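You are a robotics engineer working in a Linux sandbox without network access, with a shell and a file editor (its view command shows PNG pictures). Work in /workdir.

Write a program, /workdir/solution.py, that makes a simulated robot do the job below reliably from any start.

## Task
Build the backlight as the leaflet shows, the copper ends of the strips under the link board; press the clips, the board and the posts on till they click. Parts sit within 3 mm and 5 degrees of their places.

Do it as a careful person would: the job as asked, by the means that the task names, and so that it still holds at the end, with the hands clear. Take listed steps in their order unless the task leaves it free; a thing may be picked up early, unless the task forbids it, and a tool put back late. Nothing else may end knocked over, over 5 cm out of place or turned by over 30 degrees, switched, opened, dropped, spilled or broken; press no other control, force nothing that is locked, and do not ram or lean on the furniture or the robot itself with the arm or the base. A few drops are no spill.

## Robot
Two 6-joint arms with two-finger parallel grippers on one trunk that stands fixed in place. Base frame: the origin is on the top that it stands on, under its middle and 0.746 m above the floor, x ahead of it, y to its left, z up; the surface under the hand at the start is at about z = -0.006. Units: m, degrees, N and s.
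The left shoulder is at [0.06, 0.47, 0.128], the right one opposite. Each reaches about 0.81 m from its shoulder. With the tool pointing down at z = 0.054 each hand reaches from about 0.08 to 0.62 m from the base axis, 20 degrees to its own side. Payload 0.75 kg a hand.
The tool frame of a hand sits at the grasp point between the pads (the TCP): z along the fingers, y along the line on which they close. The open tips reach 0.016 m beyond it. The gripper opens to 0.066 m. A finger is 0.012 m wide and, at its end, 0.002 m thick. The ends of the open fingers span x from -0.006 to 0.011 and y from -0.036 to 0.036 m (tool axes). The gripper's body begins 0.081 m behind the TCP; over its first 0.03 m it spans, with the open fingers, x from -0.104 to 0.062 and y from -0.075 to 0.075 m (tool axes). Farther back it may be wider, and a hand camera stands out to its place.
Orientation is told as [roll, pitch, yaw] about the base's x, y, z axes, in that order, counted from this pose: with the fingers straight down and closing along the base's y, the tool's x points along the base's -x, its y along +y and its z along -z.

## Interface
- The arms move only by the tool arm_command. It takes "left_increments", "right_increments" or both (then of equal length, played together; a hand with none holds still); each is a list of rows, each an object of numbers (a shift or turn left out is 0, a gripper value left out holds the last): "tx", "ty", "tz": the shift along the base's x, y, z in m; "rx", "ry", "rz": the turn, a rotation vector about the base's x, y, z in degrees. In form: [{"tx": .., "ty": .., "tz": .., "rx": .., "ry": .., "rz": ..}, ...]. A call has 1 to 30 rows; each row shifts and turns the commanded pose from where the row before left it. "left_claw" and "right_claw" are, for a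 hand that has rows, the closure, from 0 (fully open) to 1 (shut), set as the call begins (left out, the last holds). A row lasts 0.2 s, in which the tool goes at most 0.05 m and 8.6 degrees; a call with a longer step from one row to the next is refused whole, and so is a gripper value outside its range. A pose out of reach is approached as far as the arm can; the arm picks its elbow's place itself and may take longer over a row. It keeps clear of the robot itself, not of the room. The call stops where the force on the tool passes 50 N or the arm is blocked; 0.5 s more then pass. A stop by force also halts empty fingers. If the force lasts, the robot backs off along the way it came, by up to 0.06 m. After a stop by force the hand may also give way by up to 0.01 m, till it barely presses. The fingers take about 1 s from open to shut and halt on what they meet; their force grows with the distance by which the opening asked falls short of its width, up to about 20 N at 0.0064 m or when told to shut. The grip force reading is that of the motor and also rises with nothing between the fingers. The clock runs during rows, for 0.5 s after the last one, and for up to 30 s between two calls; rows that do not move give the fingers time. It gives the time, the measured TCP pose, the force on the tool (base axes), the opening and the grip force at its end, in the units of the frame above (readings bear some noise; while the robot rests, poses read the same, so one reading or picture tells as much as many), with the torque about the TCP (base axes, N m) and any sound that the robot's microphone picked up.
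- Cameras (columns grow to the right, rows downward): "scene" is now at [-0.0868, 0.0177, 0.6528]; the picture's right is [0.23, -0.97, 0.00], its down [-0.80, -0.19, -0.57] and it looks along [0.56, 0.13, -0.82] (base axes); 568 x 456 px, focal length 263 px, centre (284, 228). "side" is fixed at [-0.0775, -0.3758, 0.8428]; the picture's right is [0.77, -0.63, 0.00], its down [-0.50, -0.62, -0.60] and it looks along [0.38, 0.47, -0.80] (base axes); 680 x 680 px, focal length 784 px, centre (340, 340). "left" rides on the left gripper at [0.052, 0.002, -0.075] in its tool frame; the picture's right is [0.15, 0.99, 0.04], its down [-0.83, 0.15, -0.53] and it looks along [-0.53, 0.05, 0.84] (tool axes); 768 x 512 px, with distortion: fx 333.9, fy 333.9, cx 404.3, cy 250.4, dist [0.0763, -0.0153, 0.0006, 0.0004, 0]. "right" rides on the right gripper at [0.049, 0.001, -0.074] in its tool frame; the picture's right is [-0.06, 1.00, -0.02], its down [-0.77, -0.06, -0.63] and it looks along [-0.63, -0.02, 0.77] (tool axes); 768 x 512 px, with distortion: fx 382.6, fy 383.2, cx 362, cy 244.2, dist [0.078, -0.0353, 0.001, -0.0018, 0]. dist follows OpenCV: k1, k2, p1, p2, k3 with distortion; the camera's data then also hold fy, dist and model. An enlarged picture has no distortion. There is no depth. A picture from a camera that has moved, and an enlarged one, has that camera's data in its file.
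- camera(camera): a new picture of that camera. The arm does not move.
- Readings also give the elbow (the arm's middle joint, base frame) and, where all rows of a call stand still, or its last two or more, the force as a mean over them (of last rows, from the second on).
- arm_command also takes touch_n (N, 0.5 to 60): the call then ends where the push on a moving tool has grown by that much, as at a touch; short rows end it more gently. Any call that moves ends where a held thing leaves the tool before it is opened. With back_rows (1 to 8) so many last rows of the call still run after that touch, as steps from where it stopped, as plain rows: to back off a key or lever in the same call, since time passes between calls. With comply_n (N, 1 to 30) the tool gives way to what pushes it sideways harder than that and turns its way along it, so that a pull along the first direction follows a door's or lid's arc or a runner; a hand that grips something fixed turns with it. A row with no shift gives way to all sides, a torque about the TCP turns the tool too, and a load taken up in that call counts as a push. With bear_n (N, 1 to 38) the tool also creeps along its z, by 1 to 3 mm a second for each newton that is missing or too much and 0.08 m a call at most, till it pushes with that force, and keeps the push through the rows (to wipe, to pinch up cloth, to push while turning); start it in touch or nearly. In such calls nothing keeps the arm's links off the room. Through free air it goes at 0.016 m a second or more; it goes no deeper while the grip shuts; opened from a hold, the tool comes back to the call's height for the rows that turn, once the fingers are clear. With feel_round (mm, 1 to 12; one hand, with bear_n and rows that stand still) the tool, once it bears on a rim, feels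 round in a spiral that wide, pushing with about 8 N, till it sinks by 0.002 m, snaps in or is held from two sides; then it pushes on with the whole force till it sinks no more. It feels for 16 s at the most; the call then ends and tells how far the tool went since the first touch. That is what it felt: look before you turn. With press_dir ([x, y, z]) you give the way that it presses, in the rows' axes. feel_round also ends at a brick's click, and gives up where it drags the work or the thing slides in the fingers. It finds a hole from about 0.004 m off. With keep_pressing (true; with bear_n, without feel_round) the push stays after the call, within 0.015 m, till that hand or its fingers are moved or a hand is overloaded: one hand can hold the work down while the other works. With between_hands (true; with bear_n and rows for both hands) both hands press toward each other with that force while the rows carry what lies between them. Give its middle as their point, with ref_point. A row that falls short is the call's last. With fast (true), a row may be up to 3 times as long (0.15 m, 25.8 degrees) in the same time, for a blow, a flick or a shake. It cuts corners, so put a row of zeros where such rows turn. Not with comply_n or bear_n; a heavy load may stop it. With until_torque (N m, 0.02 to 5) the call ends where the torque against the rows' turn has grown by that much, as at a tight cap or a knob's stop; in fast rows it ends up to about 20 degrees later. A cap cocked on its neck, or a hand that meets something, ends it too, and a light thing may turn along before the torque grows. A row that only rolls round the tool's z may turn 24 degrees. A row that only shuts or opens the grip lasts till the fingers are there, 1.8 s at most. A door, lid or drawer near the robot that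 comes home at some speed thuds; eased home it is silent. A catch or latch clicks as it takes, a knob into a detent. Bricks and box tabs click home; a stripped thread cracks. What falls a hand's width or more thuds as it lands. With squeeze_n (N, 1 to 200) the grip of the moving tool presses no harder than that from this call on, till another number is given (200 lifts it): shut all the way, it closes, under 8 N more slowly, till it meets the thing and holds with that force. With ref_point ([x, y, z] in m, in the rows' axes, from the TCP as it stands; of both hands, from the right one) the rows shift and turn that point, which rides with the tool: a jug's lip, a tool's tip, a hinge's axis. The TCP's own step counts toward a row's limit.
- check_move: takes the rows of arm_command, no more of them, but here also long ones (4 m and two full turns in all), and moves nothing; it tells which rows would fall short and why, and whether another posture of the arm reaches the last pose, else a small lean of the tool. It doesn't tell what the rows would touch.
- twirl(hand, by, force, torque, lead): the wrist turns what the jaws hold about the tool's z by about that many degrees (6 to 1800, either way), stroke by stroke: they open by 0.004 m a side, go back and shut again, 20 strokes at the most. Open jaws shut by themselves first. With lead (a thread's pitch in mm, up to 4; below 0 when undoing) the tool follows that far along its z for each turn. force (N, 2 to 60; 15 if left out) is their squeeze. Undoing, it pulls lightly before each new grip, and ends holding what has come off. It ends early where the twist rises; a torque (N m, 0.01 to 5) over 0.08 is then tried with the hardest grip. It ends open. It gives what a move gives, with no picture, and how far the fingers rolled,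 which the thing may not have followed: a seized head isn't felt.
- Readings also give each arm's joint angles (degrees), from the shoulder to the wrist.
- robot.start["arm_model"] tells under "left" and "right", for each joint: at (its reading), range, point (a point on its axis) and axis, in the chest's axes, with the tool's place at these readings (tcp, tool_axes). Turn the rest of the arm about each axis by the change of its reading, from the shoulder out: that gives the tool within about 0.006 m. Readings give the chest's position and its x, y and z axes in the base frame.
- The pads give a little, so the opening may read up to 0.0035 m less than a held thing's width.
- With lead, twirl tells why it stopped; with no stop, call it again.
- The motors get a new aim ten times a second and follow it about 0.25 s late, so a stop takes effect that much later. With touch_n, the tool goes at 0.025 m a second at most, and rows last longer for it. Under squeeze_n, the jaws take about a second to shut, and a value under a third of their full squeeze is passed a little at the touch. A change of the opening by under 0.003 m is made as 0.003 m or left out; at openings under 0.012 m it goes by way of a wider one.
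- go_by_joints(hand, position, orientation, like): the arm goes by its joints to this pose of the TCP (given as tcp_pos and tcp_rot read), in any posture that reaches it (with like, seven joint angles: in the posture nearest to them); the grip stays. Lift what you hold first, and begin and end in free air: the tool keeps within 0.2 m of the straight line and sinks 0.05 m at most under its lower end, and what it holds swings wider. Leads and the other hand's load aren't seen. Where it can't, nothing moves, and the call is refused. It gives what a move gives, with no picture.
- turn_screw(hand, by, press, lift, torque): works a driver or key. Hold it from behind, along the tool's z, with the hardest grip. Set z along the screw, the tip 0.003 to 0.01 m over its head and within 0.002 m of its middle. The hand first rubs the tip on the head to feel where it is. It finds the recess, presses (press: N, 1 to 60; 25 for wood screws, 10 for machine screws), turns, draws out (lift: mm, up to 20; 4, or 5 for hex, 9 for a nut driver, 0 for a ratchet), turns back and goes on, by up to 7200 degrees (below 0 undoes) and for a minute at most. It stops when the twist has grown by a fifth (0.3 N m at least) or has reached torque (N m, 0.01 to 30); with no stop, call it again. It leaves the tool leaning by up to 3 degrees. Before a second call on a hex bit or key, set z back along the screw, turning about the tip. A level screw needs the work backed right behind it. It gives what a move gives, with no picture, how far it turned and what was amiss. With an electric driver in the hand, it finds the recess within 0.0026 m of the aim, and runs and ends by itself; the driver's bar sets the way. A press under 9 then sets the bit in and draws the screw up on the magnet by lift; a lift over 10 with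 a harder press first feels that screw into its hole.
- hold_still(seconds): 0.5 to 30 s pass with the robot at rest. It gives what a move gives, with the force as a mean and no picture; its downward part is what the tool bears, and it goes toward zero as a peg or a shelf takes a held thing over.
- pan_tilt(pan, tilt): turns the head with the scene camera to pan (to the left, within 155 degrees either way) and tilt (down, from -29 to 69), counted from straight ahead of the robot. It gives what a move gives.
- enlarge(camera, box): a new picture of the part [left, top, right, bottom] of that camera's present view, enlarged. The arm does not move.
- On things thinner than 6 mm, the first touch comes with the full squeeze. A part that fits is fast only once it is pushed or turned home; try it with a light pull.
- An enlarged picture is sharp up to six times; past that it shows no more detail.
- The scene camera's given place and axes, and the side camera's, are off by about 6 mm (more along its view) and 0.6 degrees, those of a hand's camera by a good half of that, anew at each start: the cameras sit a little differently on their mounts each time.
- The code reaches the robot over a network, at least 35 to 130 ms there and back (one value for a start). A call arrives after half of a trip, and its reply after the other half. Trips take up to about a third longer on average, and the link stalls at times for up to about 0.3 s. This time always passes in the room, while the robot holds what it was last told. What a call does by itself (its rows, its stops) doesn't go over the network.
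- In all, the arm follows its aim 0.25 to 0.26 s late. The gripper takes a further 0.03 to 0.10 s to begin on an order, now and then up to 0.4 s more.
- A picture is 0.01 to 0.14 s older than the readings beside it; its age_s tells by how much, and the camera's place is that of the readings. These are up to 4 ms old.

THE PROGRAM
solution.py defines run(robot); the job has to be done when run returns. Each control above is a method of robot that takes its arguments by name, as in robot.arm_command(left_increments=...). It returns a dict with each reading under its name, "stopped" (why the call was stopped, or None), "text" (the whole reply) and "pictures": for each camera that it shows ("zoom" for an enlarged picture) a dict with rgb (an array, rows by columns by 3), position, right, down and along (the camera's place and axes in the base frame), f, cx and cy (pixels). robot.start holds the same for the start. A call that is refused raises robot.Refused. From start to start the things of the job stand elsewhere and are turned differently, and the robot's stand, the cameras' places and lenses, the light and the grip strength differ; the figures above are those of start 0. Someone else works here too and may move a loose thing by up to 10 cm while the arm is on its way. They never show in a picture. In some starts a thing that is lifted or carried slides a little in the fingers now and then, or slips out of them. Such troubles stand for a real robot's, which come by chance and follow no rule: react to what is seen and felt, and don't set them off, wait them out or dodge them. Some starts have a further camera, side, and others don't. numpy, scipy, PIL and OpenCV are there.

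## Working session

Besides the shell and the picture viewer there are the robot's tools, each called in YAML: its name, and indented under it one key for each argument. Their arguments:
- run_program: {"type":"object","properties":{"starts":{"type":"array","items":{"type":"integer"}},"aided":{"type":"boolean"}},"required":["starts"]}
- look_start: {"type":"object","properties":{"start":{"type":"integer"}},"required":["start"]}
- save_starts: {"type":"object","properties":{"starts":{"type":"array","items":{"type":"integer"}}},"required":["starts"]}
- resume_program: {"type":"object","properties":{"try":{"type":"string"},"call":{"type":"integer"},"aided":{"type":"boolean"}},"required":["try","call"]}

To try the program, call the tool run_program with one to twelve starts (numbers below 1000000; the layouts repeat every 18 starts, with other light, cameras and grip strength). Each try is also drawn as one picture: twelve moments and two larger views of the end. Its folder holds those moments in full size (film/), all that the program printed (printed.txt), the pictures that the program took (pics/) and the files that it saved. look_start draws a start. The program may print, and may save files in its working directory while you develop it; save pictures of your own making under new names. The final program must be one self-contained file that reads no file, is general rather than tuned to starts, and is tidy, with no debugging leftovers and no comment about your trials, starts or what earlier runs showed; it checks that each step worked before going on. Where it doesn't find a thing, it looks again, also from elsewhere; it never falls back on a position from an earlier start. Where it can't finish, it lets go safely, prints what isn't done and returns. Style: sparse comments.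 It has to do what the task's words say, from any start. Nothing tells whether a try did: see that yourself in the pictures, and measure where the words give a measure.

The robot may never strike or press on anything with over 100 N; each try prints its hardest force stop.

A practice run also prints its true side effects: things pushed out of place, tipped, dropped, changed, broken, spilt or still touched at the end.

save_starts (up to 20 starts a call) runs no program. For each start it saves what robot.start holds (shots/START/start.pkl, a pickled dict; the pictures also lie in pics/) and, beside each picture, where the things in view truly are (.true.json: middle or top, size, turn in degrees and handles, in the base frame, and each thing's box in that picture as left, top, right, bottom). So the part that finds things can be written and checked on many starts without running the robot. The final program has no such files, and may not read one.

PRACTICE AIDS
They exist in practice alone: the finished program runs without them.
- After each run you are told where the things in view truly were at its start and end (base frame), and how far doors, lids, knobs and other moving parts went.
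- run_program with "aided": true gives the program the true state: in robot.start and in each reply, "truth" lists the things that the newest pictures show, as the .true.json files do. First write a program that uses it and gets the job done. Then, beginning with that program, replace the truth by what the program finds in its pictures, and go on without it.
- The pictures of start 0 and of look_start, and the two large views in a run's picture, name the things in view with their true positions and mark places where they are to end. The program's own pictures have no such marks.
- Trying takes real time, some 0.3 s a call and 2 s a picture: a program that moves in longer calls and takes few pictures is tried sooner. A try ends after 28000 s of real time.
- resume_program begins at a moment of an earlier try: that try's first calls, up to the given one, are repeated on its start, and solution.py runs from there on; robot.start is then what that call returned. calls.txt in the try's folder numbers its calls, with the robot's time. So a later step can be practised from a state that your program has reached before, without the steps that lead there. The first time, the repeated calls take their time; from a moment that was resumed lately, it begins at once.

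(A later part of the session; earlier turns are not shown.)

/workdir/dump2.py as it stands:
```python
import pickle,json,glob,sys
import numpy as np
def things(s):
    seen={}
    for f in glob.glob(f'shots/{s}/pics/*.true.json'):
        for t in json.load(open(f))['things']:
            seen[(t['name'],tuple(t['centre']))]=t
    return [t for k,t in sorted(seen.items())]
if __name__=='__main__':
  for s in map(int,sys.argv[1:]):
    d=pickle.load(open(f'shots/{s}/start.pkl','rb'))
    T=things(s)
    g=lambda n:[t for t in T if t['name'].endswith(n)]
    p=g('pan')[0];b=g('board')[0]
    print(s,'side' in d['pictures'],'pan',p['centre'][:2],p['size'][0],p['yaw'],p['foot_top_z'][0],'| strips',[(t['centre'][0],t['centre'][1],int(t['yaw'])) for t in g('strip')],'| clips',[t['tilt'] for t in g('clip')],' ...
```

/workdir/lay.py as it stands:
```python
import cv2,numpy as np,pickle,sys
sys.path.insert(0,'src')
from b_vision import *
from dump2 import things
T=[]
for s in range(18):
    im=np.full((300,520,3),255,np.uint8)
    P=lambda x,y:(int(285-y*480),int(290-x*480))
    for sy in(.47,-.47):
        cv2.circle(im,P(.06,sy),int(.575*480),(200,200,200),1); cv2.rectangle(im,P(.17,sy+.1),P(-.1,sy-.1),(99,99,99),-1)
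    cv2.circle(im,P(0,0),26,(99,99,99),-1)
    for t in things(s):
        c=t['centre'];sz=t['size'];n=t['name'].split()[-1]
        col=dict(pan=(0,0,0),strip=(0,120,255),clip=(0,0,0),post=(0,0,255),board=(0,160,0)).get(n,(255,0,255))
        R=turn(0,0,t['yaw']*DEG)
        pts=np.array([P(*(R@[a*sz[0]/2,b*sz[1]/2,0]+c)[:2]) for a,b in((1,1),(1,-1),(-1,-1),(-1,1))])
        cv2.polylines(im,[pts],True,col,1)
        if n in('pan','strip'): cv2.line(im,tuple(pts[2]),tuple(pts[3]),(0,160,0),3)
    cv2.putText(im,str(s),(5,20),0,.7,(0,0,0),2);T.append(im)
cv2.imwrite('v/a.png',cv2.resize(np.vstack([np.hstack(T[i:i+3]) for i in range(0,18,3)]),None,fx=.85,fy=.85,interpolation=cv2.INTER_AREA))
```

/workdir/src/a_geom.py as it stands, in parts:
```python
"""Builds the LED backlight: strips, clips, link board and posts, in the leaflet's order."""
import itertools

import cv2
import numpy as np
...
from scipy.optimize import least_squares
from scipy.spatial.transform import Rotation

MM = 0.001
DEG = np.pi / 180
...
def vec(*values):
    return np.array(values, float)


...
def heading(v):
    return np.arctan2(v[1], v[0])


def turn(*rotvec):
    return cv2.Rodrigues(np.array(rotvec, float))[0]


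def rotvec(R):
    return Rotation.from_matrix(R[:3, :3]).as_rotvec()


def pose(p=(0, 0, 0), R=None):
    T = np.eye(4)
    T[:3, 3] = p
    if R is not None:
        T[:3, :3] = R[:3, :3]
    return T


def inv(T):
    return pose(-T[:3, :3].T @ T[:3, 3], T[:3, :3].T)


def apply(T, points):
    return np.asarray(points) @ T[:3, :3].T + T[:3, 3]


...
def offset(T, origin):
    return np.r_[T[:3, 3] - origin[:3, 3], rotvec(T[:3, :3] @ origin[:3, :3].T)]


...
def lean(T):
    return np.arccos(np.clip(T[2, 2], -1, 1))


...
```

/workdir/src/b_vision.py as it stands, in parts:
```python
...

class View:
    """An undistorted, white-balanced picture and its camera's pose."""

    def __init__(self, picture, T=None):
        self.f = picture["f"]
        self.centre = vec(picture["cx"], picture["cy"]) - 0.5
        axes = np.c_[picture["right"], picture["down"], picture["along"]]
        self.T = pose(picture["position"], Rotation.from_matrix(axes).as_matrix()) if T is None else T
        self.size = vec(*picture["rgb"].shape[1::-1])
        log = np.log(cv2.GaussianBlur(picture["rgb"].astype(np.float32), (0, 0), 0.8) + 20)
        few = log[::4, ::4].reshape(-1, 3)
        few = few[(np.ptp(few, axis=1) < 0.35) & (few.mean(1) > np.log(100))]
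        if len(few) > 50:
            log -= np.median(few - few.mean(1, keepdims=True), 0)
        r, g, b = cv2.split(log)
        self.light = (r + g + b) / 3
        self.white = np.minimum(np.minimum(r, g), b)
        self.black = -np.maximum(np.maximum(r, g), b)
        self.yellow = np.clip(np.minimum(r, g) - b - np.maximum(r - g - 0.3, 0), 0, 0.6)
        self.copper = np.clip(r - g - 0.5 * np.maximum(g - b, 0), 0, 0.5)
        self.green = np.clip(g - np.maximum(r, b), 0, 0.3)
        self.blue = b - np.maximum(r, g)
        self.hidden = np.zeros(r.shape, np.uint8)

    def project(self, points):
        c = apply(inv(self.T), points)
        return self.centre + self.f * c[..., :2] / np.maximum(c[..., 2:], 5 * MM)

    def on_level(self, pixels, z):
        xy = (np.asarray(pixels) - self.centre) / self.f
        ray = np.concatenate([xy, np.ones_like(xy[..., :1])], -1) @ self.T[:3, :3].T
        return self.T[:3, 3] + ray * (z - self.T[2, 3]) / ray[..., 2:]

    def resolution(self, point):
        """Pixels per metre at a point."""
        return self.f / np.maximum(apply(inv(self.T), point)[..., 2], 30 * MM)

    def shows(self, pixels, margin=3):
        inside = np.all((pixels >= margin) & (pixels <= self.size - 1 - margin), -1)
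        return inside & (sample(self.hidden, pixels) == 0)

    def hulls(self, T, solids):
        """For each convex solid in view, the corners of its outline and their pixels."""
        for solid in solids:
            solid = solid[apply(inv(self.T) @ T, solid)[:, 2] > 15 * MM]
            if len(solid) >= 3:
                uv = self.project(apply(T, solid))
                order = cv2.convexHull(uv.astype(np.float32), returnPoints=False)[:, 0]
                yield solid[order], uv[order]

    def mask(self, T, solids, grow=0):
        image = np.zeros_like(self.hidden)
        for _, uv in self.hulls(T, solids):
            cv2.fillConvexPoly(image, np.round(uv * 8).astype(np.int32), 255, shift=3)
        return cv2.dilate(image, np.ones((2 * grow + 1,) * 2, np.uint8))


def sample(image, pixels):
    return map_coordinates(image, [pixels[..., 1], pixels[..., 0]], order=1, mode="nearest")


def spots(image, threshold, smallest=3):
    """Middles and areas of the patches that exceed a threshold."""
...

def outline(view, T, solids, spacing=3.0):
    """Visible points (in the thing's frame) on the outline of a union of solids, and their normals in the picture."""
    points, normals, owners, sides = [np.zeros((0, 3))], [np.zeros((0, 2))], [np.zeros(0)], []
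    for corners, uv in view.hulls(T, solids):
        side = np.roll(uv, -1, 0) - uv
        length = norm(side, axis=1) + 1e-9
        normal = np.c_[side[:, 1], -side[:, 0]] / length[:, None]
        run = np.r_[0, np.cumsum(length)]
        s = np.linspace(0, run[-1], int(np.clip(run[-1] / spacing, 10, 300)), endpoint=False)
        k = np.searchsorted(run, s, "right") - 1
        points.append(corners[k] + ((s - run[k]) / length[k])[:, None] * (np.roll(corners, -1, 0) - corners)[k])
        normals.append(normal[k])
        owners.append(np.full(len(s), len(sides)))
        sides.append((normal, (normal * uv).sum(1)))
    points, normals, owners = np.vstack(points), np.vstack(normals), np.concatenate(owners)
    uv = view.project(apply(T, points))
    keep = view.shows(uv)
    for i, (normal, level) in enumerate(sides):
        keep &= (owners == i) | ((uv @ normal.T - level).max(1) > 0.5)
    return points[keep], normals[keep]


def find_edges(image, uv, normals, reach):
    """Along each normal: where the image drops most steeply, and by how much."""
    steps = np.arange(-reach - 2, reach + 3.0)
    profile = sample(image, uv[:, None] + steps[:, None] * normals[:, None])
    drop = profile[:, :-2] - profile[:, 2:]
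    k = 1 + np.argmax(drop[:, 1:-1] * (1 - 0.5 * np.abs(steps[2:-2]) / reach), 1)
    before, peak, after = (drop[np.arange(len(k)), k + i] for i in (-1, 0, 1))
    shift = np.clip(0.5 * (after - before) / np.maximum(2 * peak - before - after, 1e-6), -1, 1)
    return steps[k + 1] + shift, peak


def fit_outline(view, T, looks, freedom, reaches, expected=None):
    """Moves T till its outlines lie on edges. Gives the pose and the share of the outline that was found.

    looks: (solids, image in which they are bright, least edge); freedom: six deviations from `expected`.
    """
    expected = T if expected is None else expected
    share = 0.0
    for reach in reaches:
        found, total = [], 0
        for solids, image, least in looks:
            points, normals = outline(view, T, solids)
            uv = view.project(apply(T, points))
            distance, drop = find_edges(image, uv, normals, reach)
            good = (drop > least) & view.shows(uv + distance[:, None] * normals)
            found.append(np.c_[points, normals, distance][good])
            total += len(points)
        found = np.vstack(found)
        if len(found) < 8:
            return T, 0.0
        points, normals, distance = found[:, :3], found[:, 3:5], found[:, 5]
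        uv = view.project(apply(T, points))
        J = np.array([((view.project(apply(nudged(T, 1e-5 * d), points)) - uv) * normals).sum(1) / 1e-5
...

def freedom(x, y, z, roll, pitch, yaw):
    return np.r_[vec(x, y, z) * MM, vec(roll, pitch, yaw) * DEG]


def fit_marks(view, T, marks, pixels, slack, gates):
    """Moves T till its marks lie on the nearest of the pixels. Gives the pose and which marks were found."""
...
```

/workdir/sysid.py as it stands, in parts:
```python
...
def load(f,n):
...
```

View /workdir/v/a.png

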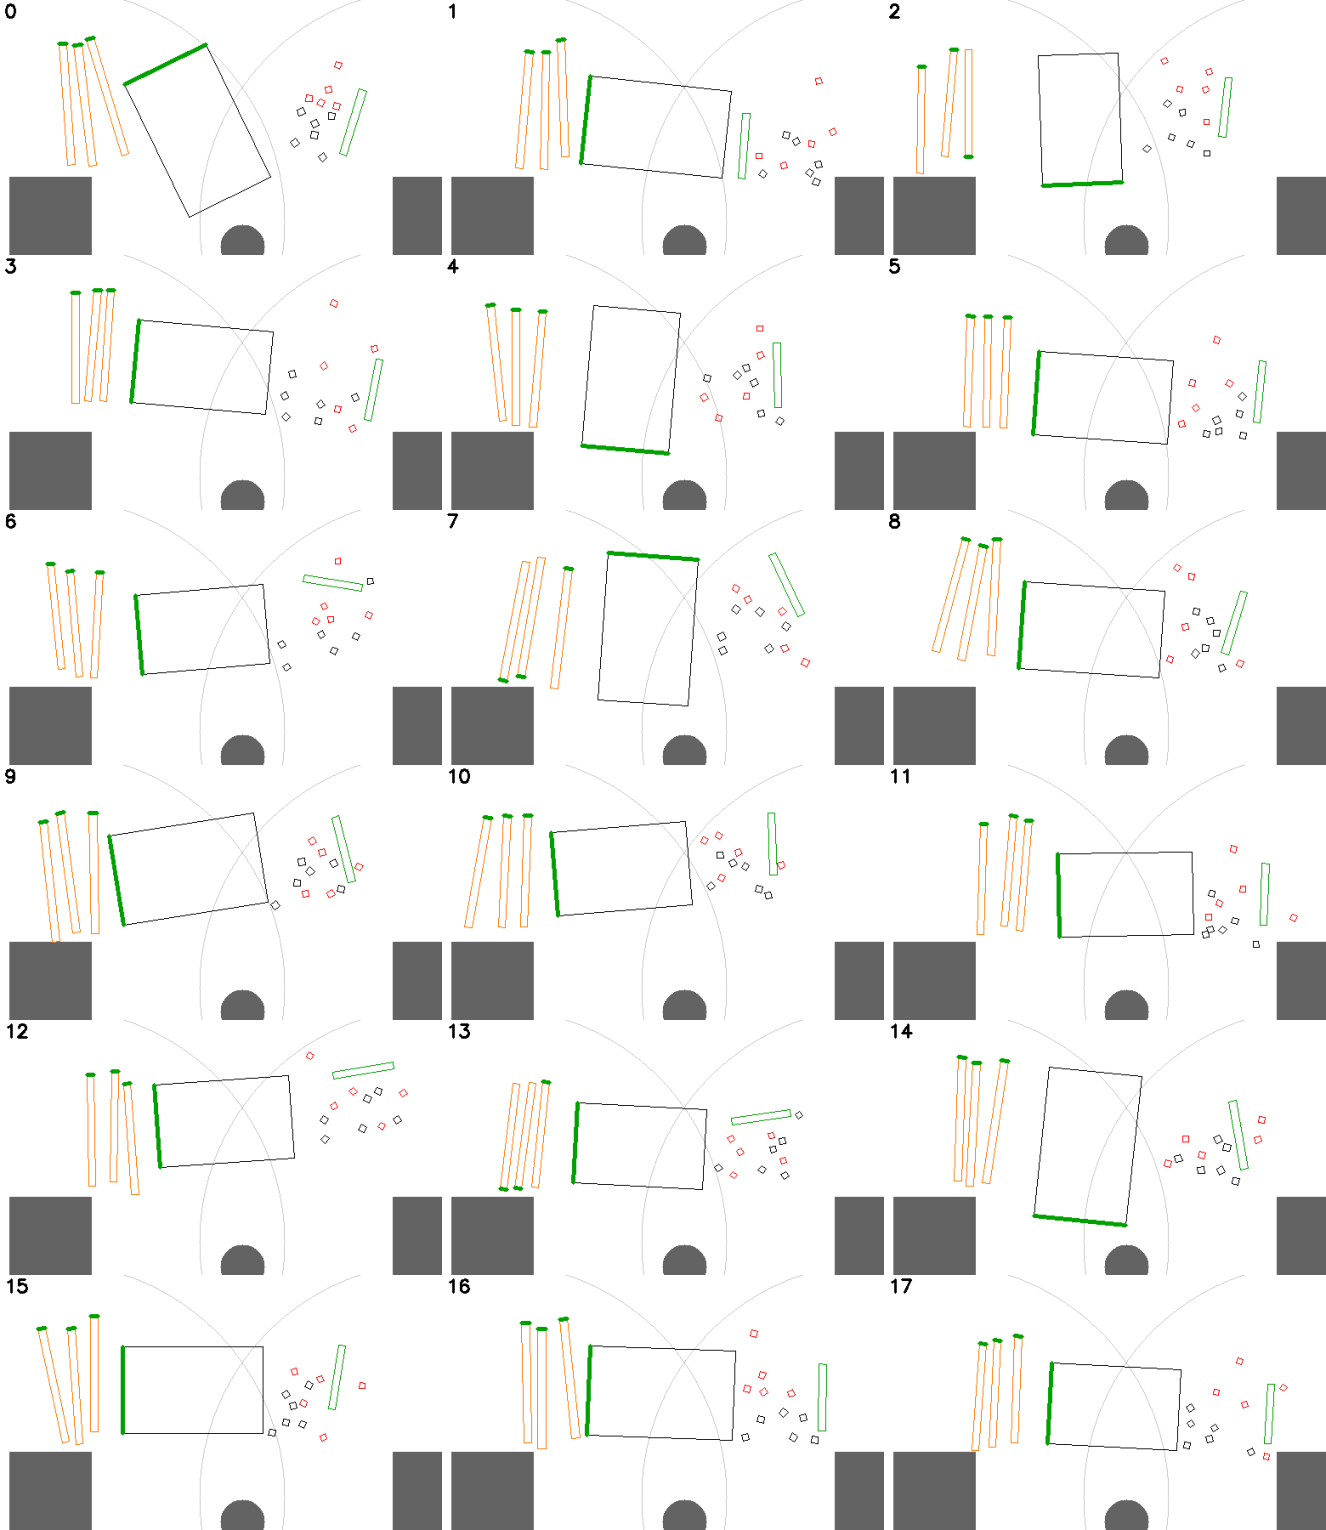

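```bash
cd /workdir
python3 - <<'E'
import re
s=open('src/b_vision.py').read()
s=s.replace('''        self.hidden = np.zeros(r.shape, np.uint8)
''','''        self.dark = -np.minimum(self.light, np.log(130))
        self.hidden = np.zeros(r.shape, np.uint8)
''')
s=s.replace('''def fit_outline(view, T, looks, freedom, reaches, expected=None):
    """Moves T till its outlines lie on edges. Gives the pose and the share of the outline that was found.

    looks: (solids, image in which they are bright, least edge); freedom: six deviations from `expected`.
    """''','''def fit_outline(view, T, looks, freedom, reaches, expected=None):
    """Moves T till its outlines lie on edges. Gives the pose and the share of the outline that was found."""''')
s=s.replace('''        for solids, image, least in looks:
            points, normals = outline(view, T, solids)
            uv = view.project(apply(T, points))
            distance, drop = find_edges(image, uv, normals, reach)
            good = (drop > least) &''','''        for look in looks:
            points, normals = outline(view, T, look.solids)
            uv = view.project(apply(T, points))
            distance, drop = find_edges(getattr(view, look.channel), uv, normals, reach, look.either_way)
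            good = (drop > look.least) &''')
s=s.replace('def find_edges(image, uv, normals, reach):','def find_edges(image, uv, normals, reach, either_way):')
s=s.replace('''    drop = profile[:, :-2] - profile[:, 2:]
''','''    drop = profile[:, :-2] - profile[:, 2:]
    drop = np.abs(drop) if either_way else drop
''')
s=s.replace('''class View:''','''Look = namedtuple("Look", "solids channel least either_way", defaults=[False])


class View:''')
open('src/b_vision.py','w').write(s)
s=open('src/a_geom.py').read()
s=s.replace('import itertools\n','import itertools\nfrom collections import namedtuple\n')
open('src/a_geom.py','w').write(s)
E
cat > src/c_parts.py <<'E'
from b_vision import *
# ---------------------------------------------------------------- shapes (mm, at nominal size)

def lathe(profile, x=0.0, y=0.0, sides=32):
    angles = np.arange(sides) * 2 * np.pi / sides
    return np.array([(x + r * np.cos(a), y + r * np.sin(a), z) for r, z in profile for a in angles]) * MM


def block(xs, ys, zs):
    return np.array(list(itertools.product(xs, ys, zs)), float) * MM


def finger_tips(opening):
    half = opening / MM / 2
    return [np.vstack([block((-2, 8), side * (half + vec(0, 1.55)), [16]),
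                       block((-11, 12.9), side * (half + vec(2.5, 12.8)), [-9])]) for side in (1, -1)]
E
cat > t1.py <<'E'
import sys,pickle,time
sys.path.insert(0,'src')
from c_parts import *
np.set_printoptions(linewidth=200,formatter={'float':lambda x:'%5.1f'%x})
F=pickle.load(open('v/fing.pkl','rb'))
for s in (1,2,3,7,12,14):
    D=pickle.load(open(f'runs/006_start{s}/log.pkl','rb'))
    for c in('left','right'):
        o=[]
        for e in [e for e in D['log'] if e['tag']=='finger' and e['cam']==c][:3]:
            v=View(e['pic'],D['mount'][c])
            sol=finger_tips(e['w'])
            v.hidden=v.mask(np.eye(4),[np.vstack([k[4:]+[0,0,.001],k[4:]*[2,1.5,1]+[0,0,-.03]]) for k in sol],2)
            T,sh=fit_outline(v,np.eye(4),[Look(sol,'dark',.15)],freedom(3,3,3,.3,.3,.3),(50,40,30,20,12,8,5,3,3))
            o.append('%s %s %.2f'%((apply(T,[.003,0,.012])-apply(F[s,c],[.003,0,.012]))*1e3,rotvec(T)/DEG,sh))
        print(s,c[0],*o)
E
python3 t1.py
```

```text
1 l [  0.2   0.4  -0.2] [  0.0   0.0   0.3] 1.00 [  0.4   0.3  -0.7] [ -0.1   0.1   0.2] 0.99 [  0.4   0.3  -0.7] [ -0.2   0.1   0.0] 0.99
1 r [  0.1   0.0  -0.4] [ -0.4   0.2  -0.0] 0.97 [  0.2   0.1  -0.7] [ -0.3   0.2  -0.0] 0.97 [ -0.1   0.0  -0.1] [ -0.2   0.2   0.1] 0.97
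2 l [  0.2   0.2  -0.3] [  0.2   0.1   0.0] 0.96 [  0.5   0.2  -1.0] [  0.1   0.1   0.0] 0.96 [  0.5   0.2  -1.0] [  0.2   0.1  -0.1] 0.96
2 r [  0.0   0.2  -0.1] [ -0.3  -0.1  -0.4] 0.89 [  0.3   0.1  -0.7] [ -0.1  -0.1  -0.4] 0.76 [  0.3   0.1  -0.8] [  0.1  -0.0  -0.2] 0.70
3 l [  0.1   0.0  -0.2] [  0.2   0.1  -0.2] 0.98 [  0.2  -0.0  -0.4] [  0.2   0.1  -0.1] 0.99 [  1.1  -0.2  -2.2] [  0.0   0.2  -0.3] 0.98
3 r [  0.5  -0.3  -0.1] [ -0.1  -0.1  -0.1] 1.00 [  0.6  -0.2  -0.4] [ -0.1  -0.2  -0.1] 0.98 [  1.3  -0.1  -1.9] [  0.0  -0.1   0.1] 0.98
7 l [  0.0   0.0  -0.1] [ -0.0  -0.3  -0.2] 0.95 [  0.1  -0.1  -0.5] [ -0.2  -0.2  -0.1] 0.82 [  0.2  -0.1  -0.7] [ -0.2  -0.2   0.1] 0.88
7 r [  0.2  -0.3  -0.3] [ -0.1  -0.0  -0.7] 0.93 [  0.3  -0.2  -0.5] [  0.1  -0.0  -0.4] 0.96 [  0.8  -0.1  -1.7] [  0.1  -0.0  -0.1] 0.96
12 l [ -0.3   0.2  -0.3] [  0.0  -0.2   0.4] 0.97 [ -0.1   0.1  -0.7] [ -0.1  -0.3   0.3] 0.97 [ -0.4   0.2  -0.2] [ -0.1  -0.2   0.1] 0.97
12 r [  0.3  -0.3  -0.5] [ -0.3  -0.2  -0.0] 0.97 [  0.4  -0.2  -0.9] [ -0.3  -0.1  -0.1] 0.97 [  0.1  -0.2  -0.1] [ -0.2  -0.1   0.0] 0.96
14 l [  0.0  -0.1  -0.4] [  0.1  -0.1   0.1] 0.97 [ -0.0  -0.2  -0.4] [ -0.1  -0.1   0.1] 0.96 [ -0.1  -0.2  -0.2] [ -0.1  -0.1   0.0] 0.96
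14 r [  0.1  -0.1  -0.2] [ -0.1   0.1  -0.1] 0.95 [  0.2  -0.0  -0.5] [ -0.1   0.1  -0.2] 0.93 [  0.5   0.0  -1.1] [ -0.1   0.1  -0.0] 0.92
```

```bash
cd /workdir && python3 - <<'E'
s=open('src/b_vision.py').read()
s=s.replace('''def sample(image, pixels):''','''    def hide(self, T, solids, grow=2):
        self.hidden |= self.mask(T, solids, grow)


def sample(image, pixels):''').replace('''np.ones((2 * grow + 1,) * 2, np.uint8))


    def hide''','''disc(2 * grow + 1))

    def hide''')
s=s.replace('''def sample(image, pixels):''','''def disc(size):
    return cv2.getStructuringElement(cv2.MORPH_ELLIPSE, (int(size) | 1,) * 2)


def opened(image, size):
    return cv2.morphologyEx(image.astype(np.float32), cv2.MORPH_OPEN, disc(size))


def sample(image, pixels):''')
s=s.replace('''def freedom(x, y''','''def search(view, looks, poses, radius):
    """Slides each pose over its level and gives (score, pose) where its outline suits the picture best, best first."""
    detail = view.resolution(poses[0][:3, 3])
    step = max(1.0 * MM, 1.0 / detail)
    grid = np.arange(-int(radius / step), int(radius / step) + 1) * step
    shifts = np.array([(x, y, 0) for x in grid for y in grid if np.hypot(x, y) <= radius])
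    slopes = [view.slopes(look, 0.5 * MM * detail) for look in looks]
    results = []
    for T in poses:
        total, count = np.zeros(len(shifts)), np.full(len(shifts), 4.0)
        for look, slope in zip(looks, slopes):
            points, normals = outline(view, T, look.solids, 2 * step * detail, only_shown=False)
            c = np.float32(apply(inv(view.T) @ T, points)) + np.float32(shifts @ view.T[:3, :3])[:, None]
            u, v = (np.clip(view.centre[i] + 0.5 + view.f * c[..., i] / c[..., 2], 0, view.size[i] - 1).astype(int)
                    for i in (0, 1))
            gx, gy, shown = np.moveaxis(slope[v, u], -1, 0)
            across, along = -gx * normals[:, 0] - gy * normals[:, 1], gx * normals[:, 1] - gy * normals[:, 0]
            total += (across * (across if look.either_way else np.abs(across)) - along ** 2).sum(1)
            count += (0.3 + 0.7 * shown).sum(1)
        best = np.argmax(total / count)
        results.append((total[best] / count[best], pose(T[:3, 3] + shifts[best], T)))
    return sorted(results, key=lambda result: -result[0])


def constellation(view, T, marks, pixels, spin):
    """The pose, turned by up to `spin` from T, at which most of the marks lie on the pixels."""
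    world = apply(T, marks)
    seen, known = (p[:, 0] + 1j * p[:, 1] for p in (view.on_level(pixels, world[:, 2].mean()), world))
    i, j = np.nonzero(np.triu(np.abs(np.abs(known[:, None] - known) - 0.11) < 0.055))
    k, m = np.nonzero(np.abs(np.abs(seen[:, None] - seen) - 0.11) < 0.07)
    ratio = (seen[m] - seen[k]) / (known[j] - known[i])[:, None]
    a, b = np.nonzero((np.abs(np.abs(ratio) - 1) < 0.14) & (np.abs(np.angle(ratio)) <= spin))
    if not len(a):
        return T
    ratio, shift = ratio[a, b], seen[k[b]] - ratio[a, b] * known[i[a]]
    moved = ratio[:, None] * known + shift[:, None]
    gaps = cKDTree(np.c_[seen.real, seen.imag]).query(np.stack([moved.real, moved.imag], -1))[0]
    best = np.argmax(np.exp(-(gaps / (6 * MM)) ** 2).sum(1) - 5 * np.abs(moved - known).mean(1))
    size, camera = np.abs(ratio[best]), view.T[:3, 3]
    origin = ratio[best] * complex(*T[:2, 3]) + shift[best]
    origin = vec(origin.real, origin.imag, world[:, 2].mean() - size * marks[:, 2].mean())
    return pose(camera + (origin - camera) / size, turn(0, 0, np.angle(ratio[best])) @ T[:3, :3])


def freedom(x, y''')
s=s.replace('def outline(view, T, solids, spacing=3.0):','def outline(view, T, solids, spacing=3.0, only_shown=True):')
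s=s.replace('    keep = view.shows(uv)\n','    keep = view.shows(uv) | (not only_shown)\n')
s=s.replace('''    def hulls(self''','''    def slopes(self, look, blur):
        """Per pixel: the edge's direction, shorter where the edge is faint, and whether the pixel is shown."""
        image = cv2.GaussianBlur(getattr(self, look.channel), (0, 0), max(blur, 0.3))
        gx, gy = cv2.Sobel(image, -1, 1, 0), cv2.Sobel(image, -1, 0, 1)
        shown = np.pad(np.float32(self.hidden == 0)[1:-1, 1:-1], 1)
        gain = shown / np.sqrt(gx ** 2 + gy ** 2 + (3 * look.least / np.hypot(blur, 1.0)) ** 2)
        return np.dstack([gx * gain, gy * gain, shown]).astype(np.float32)

    def hulls(self''')
open('src/b_vision.py','w').write(s)
s=open('src/a_geom.py').read()
s=s.replace('from scipy.spatial.transform','from scipy.spatial import cKDTree\nfrom scipy.spatial.transform')
open('src/a_geom.py','w').write(s)
E
python3 - <<'E'
import sys,pickle
sys.path.insert(0,'/workdir/src')
from c_parts import *
T=[]
for s in (1,2,7,12):
    D=pickle.load(open(f'/workdir/runs/006_start{s}/log.pkl','rb'))
    print([(t['centre'],t['size'],t['yaw'],t['tilt'],t['foot_top_z']) for t in D['truth'] if 'board' in t['name'] or 'pan' in t['name']])
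    for e in D['log']:
        if e['tag']=='board': T.append(e['pic']['rgb'][:340,130:640,::-1])
cv2.imwrite('/workdir/v/a.png',np.vstack([np.hstack(T[:4]),np.hstack(T[4:])]))
E
```

```text
[([0.292, 0.069, 0.006], [0.348, 0.215, 0.027], -96.0, 0, [-0.008, 0.019]), ([0.246, -0.146, 0.001], [0.018, 0.16, 0.024], -94.0, 94, [-0.009, 0.011])]
[([0.312, 0.112, 0.01], [0.318, 0.196, 0.024], 2.0, 0, [-0.002, 0.022]), ([0.341, -0.243, 0.01], [0.017, 0.146, 0.022], -96.0, 94, [0.001, 0.019])]
[([0.311, 0.089, 0.009], [0.36, 0.222, 0.028], 176.0, 0, [-0.005, 0.022]), ([0.421, -0.251, 0.008], [0.019, 0.165, 0.024], 115.0, 94, [-0.002, 0.019])]
[([0.355, 0.043, 0.005], [0.33, 0.204, 0.025], -86.0, 0, [-0.008, 0.017]), ([0.48, -0.297, 0.007], [0.017, 0.151, 0.022], -171.0, 0, [-0.004, 0.019])]
```

View /workdir/v/a.png

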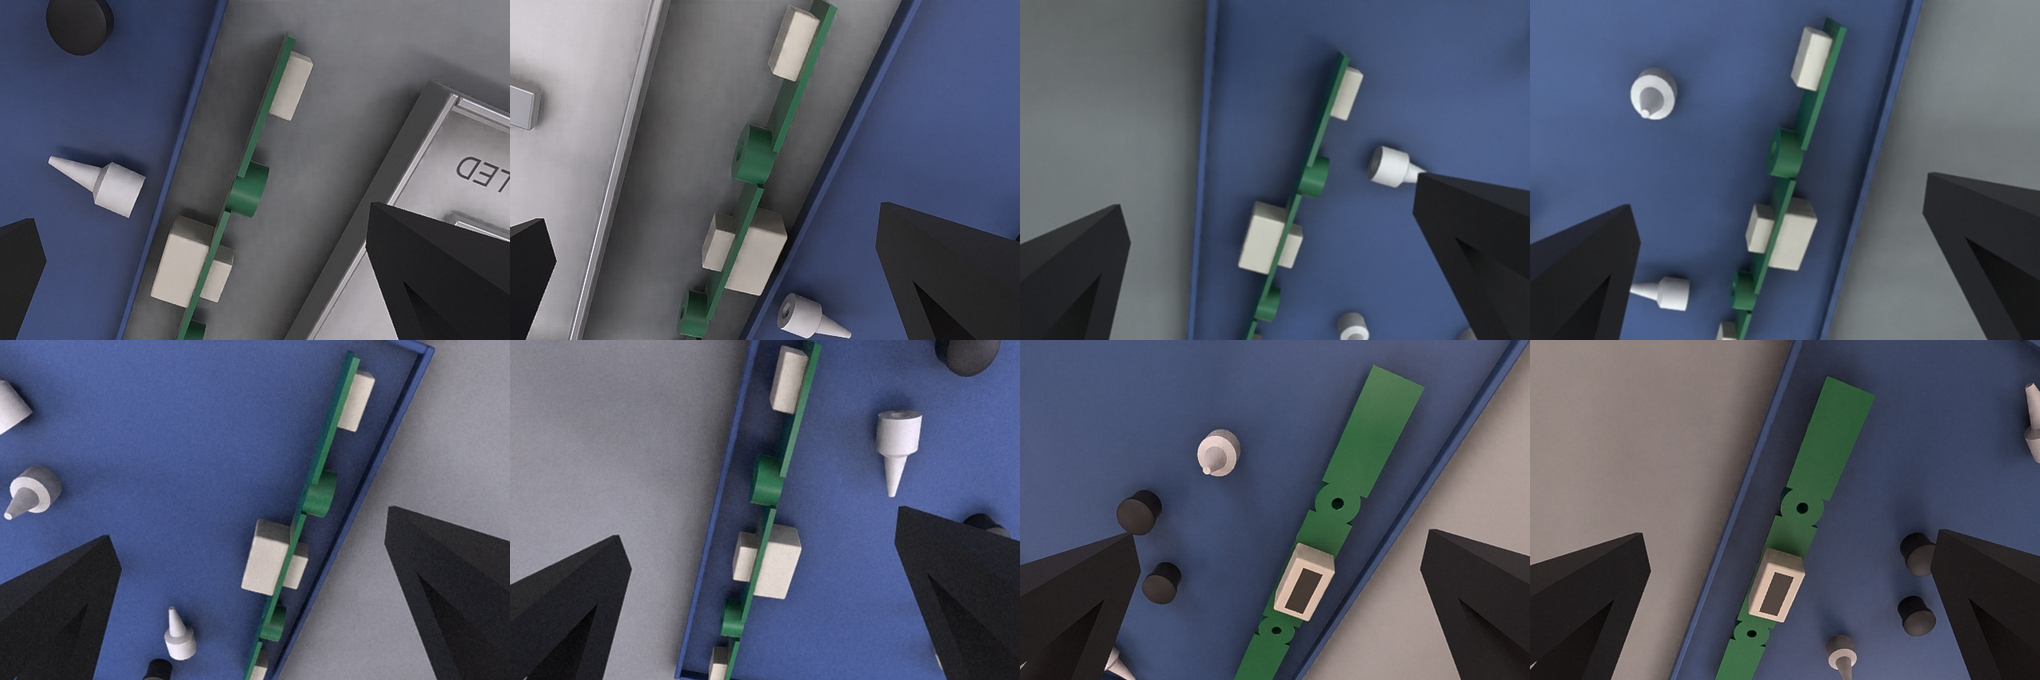

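```bash
cd /workdir && python3 - <<'E'
s=open('src/b_vision.py').read()
s=s.replace('"solids channel least either_way", defaults=[False]','"solids channel least either_way covers", defaults=[False, ()]')
s=s.replace('def outline(view, T, solids, spacing','def outline(view, T, look, spacing').replace('    for corners, uv in view.hulls(T, solids):\n        side','    for corners, uv in view.hulls(T, look.solids):\n        side')
s=s.replace('outline(view, T, look.solids','outline(view, T, look')
s=s.replace('''    return points[keep], normals[keep]
''','''    ray = apply(inv(T), view.T[:3, 3]) - points + 1e-12
    for cover in look.covers:
        cuts = (np.stack([cover.min(0) + 0.1 * MM, cover.max(0) - 0.1 * MM])[:, None] - points) / ray
        keep &= np.maximum(cuts.min(0).max(1), 0) > cuts.max(0).min(1)
    return points[keep], normals[keep]
''')
open('src/b_vision.py','w').write(s)
E
cat >> src/c_parts.py <<'E'


RIBS = (-66, 0, 66)
RIB_PINS = (-60, 80)
POST_PINS = ((-60, 33), (-20, -33), (20, 33), (60, -33), (100, 33))
STUDS = ((-130, -33), (-130, 33))
LENSES = (-95, -25, 45, 115)
UPRIGHT, LYING, INVERTED = 0, 1, 2


def posture(T):
    return int(round(lean(T) / (90 * DEG)))


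class Kind:
    """A sort of part. Its frame lies under its middle, z up as fitted; `handle` is the point to pinch."""

    def __init__(self, name, scale, looks, handle, widths, count):
        self.name, self.count = name, count
        self.looks = [look._replace(solids=[s * scale for s in look.solids], covers=[s * scale for s in look.covers])
                      for look in looks]
        self.solids = [solid for look in self.looks for solid in look.solids]
        self.corners = np.vstack(self.solids)
        self.handle = vec(*handle) * MM * scale
        self.widths = vec(*widths) * MM * scale
        self.round = widths[0] == widths[1]

    def resting(self, R, point, level):
        """The pose with these axes that has the handle over a point and touches a level."""
        return pose(np.r_[point[:2] - (R @ self.handle)[:2], level - (self.corners @ R[2]).min()], R)


def make_kinds(scale):
    bar = block((-138, 142), (-9, 9), (0, 2))
    lenses = [lathe([(8, 2), (8, 6), (6, 9), (2, 10.5)], x) for x in LENSES]
    strip = [Look([bar] + lenses, "white", 0.08),
             Look([block((-136, -118), (y - 3, y + 3), [2]) for y in (-4, 4)], "copper", 0.08, covers=lenses)]
    clip = [Look([lathe([(6.7, 0), (6.7, 11)]), lathe([(7.5, 11), (7.5, 15)])], "black", 0.08)]
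    post = [Look([lathe([(7, 0), (7, 11)]), lathe([(4.4, 11), (1.2, 28)])], "white", 0.04, True)]
    plate = block((-9, 9), (-78, 78), (9.4, 11))
    connector = block((-8, 8), (-13, 13), (11, 23))
    contacts = [block((-5, 5), (y - 8, y + 8), (3, 9.4)) for y in RIBS]
    board = [Look([plate] + [lathe([(8.3, 0), (8.3, 11)], 0, y) for _, y in STUDS], "green", 0.05,
                  covers=[connector] + contacts),
             Look([connector] + contacts, "white", 0.08, covers=[plate]),
             Look([block((-4, 4), (-10, 10), [23])], "black", 0.1, covers=[connector])]
    return [Kind("strip", scale, strip, (10, 0, 1), (280, 18), 3), Kind("clip", scale, clip, (0, 0, 8), (15, 15), 6),
            Kind("board", scale, board, (0, 0, 17), (16, 26), 1), Kind("post", scale, post, (0, 0, 6), (14, 14), 5)]


class Seat:
    """Where a part belongs in the pan, and the marks that show there before and after it is fitted."""

    def __init__(self, kind, scale, place, before, after=()):
        self.kind, self.T, self.filled = kind, pose(vec(*place) * MM * scale), False
        self.before, self.after = (np.reshape(marks, (-1, 3)) * MM * scale for marks in (before, after))


class Pan:
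    """Its frame lies on the middle of its floor, with the link end at -x."""

    def __init__(self, scale, T):
        self.scale, self.T = scale, T
        self.floor = 3 * MM * scale
        self.shell = block((-170, 170), (-105, 105), (-3, 23)) * scale
        self.kinds = strip, clip, board, post = make_kinds(scale)
        self.seats = ([Seat(strip, scale, (0, y, 6), (), [(x, y, 10.5 + 6) for x in LENSES]) for y in RIBS]
                      + [Seat(clip, scale, (x, y, 8), (x, y, 10.4), (x, y, 16)) for x in RIB_PINS for y in RIBS]
                      + [Seat(board, scale, (-130, 0, 7.6), [(x, y, 5.5) for x, y in STUDS])]
                      + [Seat(post, scale, (x, y, 0), (x, y, 3.5)) for x, y in POST_PINS])

    @property
    def marks(self):
        return np.vstack([seat.after if seat.filled else seat.before for seat in self.seats])

    def locate(self, view, spin, slack):
        """The pan's pose as this view has it, or None."""
        gold, area = spots(view.yellow, 0.22)
        size = area / view.resolution(view.on_level(gold, self.T[2, 3])) ** 2 / MM ** 2
        gold = gold[(size > 2.5) & (size < 250)]
        dark, area = spots(opened(view.black > -np.log(95), 3), 0.5)
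        size = area / view.resolution(view.on_level(dark, self.T[2, 3] + 15 * MM)) ** 2 / MM ** 2
        pixels = np.vstack([gold, dark[(size > 130) & (size < 480)]])
        pixels = pixels[view.shows(pixels, 6)]
        T = constellation(view, self.T, self.marks, pixels, spin)
        T, found = fit_marks(view, T, self.marks, pixels, slack, vec(9, 6, 3, 2) * MM)
        due = view.shows(view.project(apply(T, self.marks)), 6)
        return T if found.sum() >= max(5, 0.3 * due.sum()) else None
E
cat > t2.py <<'E'
import sys,pickle,time
sys.path.insert(0,'src')
from c_parts import *
np.set_printoptions(linewidth=200,formatter={'float':lambda x:'%5.1f'%x})
F=pickle.load(open('v/fing.pkl','rb'))
for s in (1,2,3,7,12,14):
    D=pickle.load(open(f'runs/006_start{s}/log.pkl','rb'))
    t=D['truth'][0]
    P=Pan(1,pose([.3,.05,-.003]))
    v=View(D['log'][1]['pic']);t0=time.time()
    T=P.locate(v,np.pi,freedom(20,20,40,.5,.5,4))
    sc=(v.T[2,3]+.003)/(v.T[2,3]-T[2,3]); p=v.T[:3,3]+sc*(T[:3,3]-v.T[:3,3])
    print(s,'%.3f %.3f'%(sc,t['size'][0]/.34),(p-t['centre'])[:2]*1e3,'%.1f'%(heading(T[:,0])/DEG-t['yaw']),'%.2fs'%(time.time()-t0),[x['size'] for x in D['truth'] if 'strip' in x['name']][0])
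    P=Pan(t['size'][0]/.34,pose(t['centre'][:2]+[-.003],turn(0,0,t['yaw']*DEG)))
    o=[]
    for e in D['log']:
        if e['tag']=='pan' and e['cam']!='scene':
            v=View(e['pic']); v.T=e['read']@inv(F[s,e['cam']])@inv(e['read'])@v.T
            T=P.locate(v,12*DEG,freedom(20,20,20,4,4,4))
            o.append(None if T is None else round(float(offset(P.T@inv(T)@e['read'],e['read'])[2]*1e3),1))
    print(o)
E
python3 t2.py
```

```text
1 1.032 1.024 [  3.9  -1.8] 0.6 0.02s [0.287, 0.018, 0.011]
[-3.2, -3.8, -3.1, -3.6, -3.8, -3.6, -3.1, -2.5, -2.7, -2.9]
2 0.931 0.935 [ -3.8  -5.6] -0.5 0.01s [0.262, 0.017, 0.01]
[-6.8, -7.1, -7.1, -6.7, -6.8, -8.6, -10.5, -10.6, -13.5, -9.7]
3 0.969 0.974 [ -2.6   0.3] 0.4 0.02s [0.272, 0.018, 0.01]
[-7.7, -8.0, -7.2, -7.3, -7.7, -7.6, -10.6, -9.4, -11.5, -10.3]
7 1.046 1.059 [  0.1  -6.1] 0.3 0.02s [0.296, 0.019, 0.011]
[-6.8, -6.6, -6.6, -6.1, -6.3, -6.8, -5.4, -2.9, -4.8, -4.6]
12 0.964 0.971 [ -7.1   3.2] 0.5 0.02s [0.272, 0.017, 0.01]
[-3.0, -2.9, -2.7, -3.0, -3.8, -2.4, -4.5, -4.8, -5.9, -4.2]
14 1.074 1.079 [ -9.3 -10.9] -0.7 0.01s [0.303, 0.019, 0.011]
[-0.7, -1.8, -2.6, -2.3, -2.1, -2.2, -2.0, -1.9, -2.6, -1.2]
```

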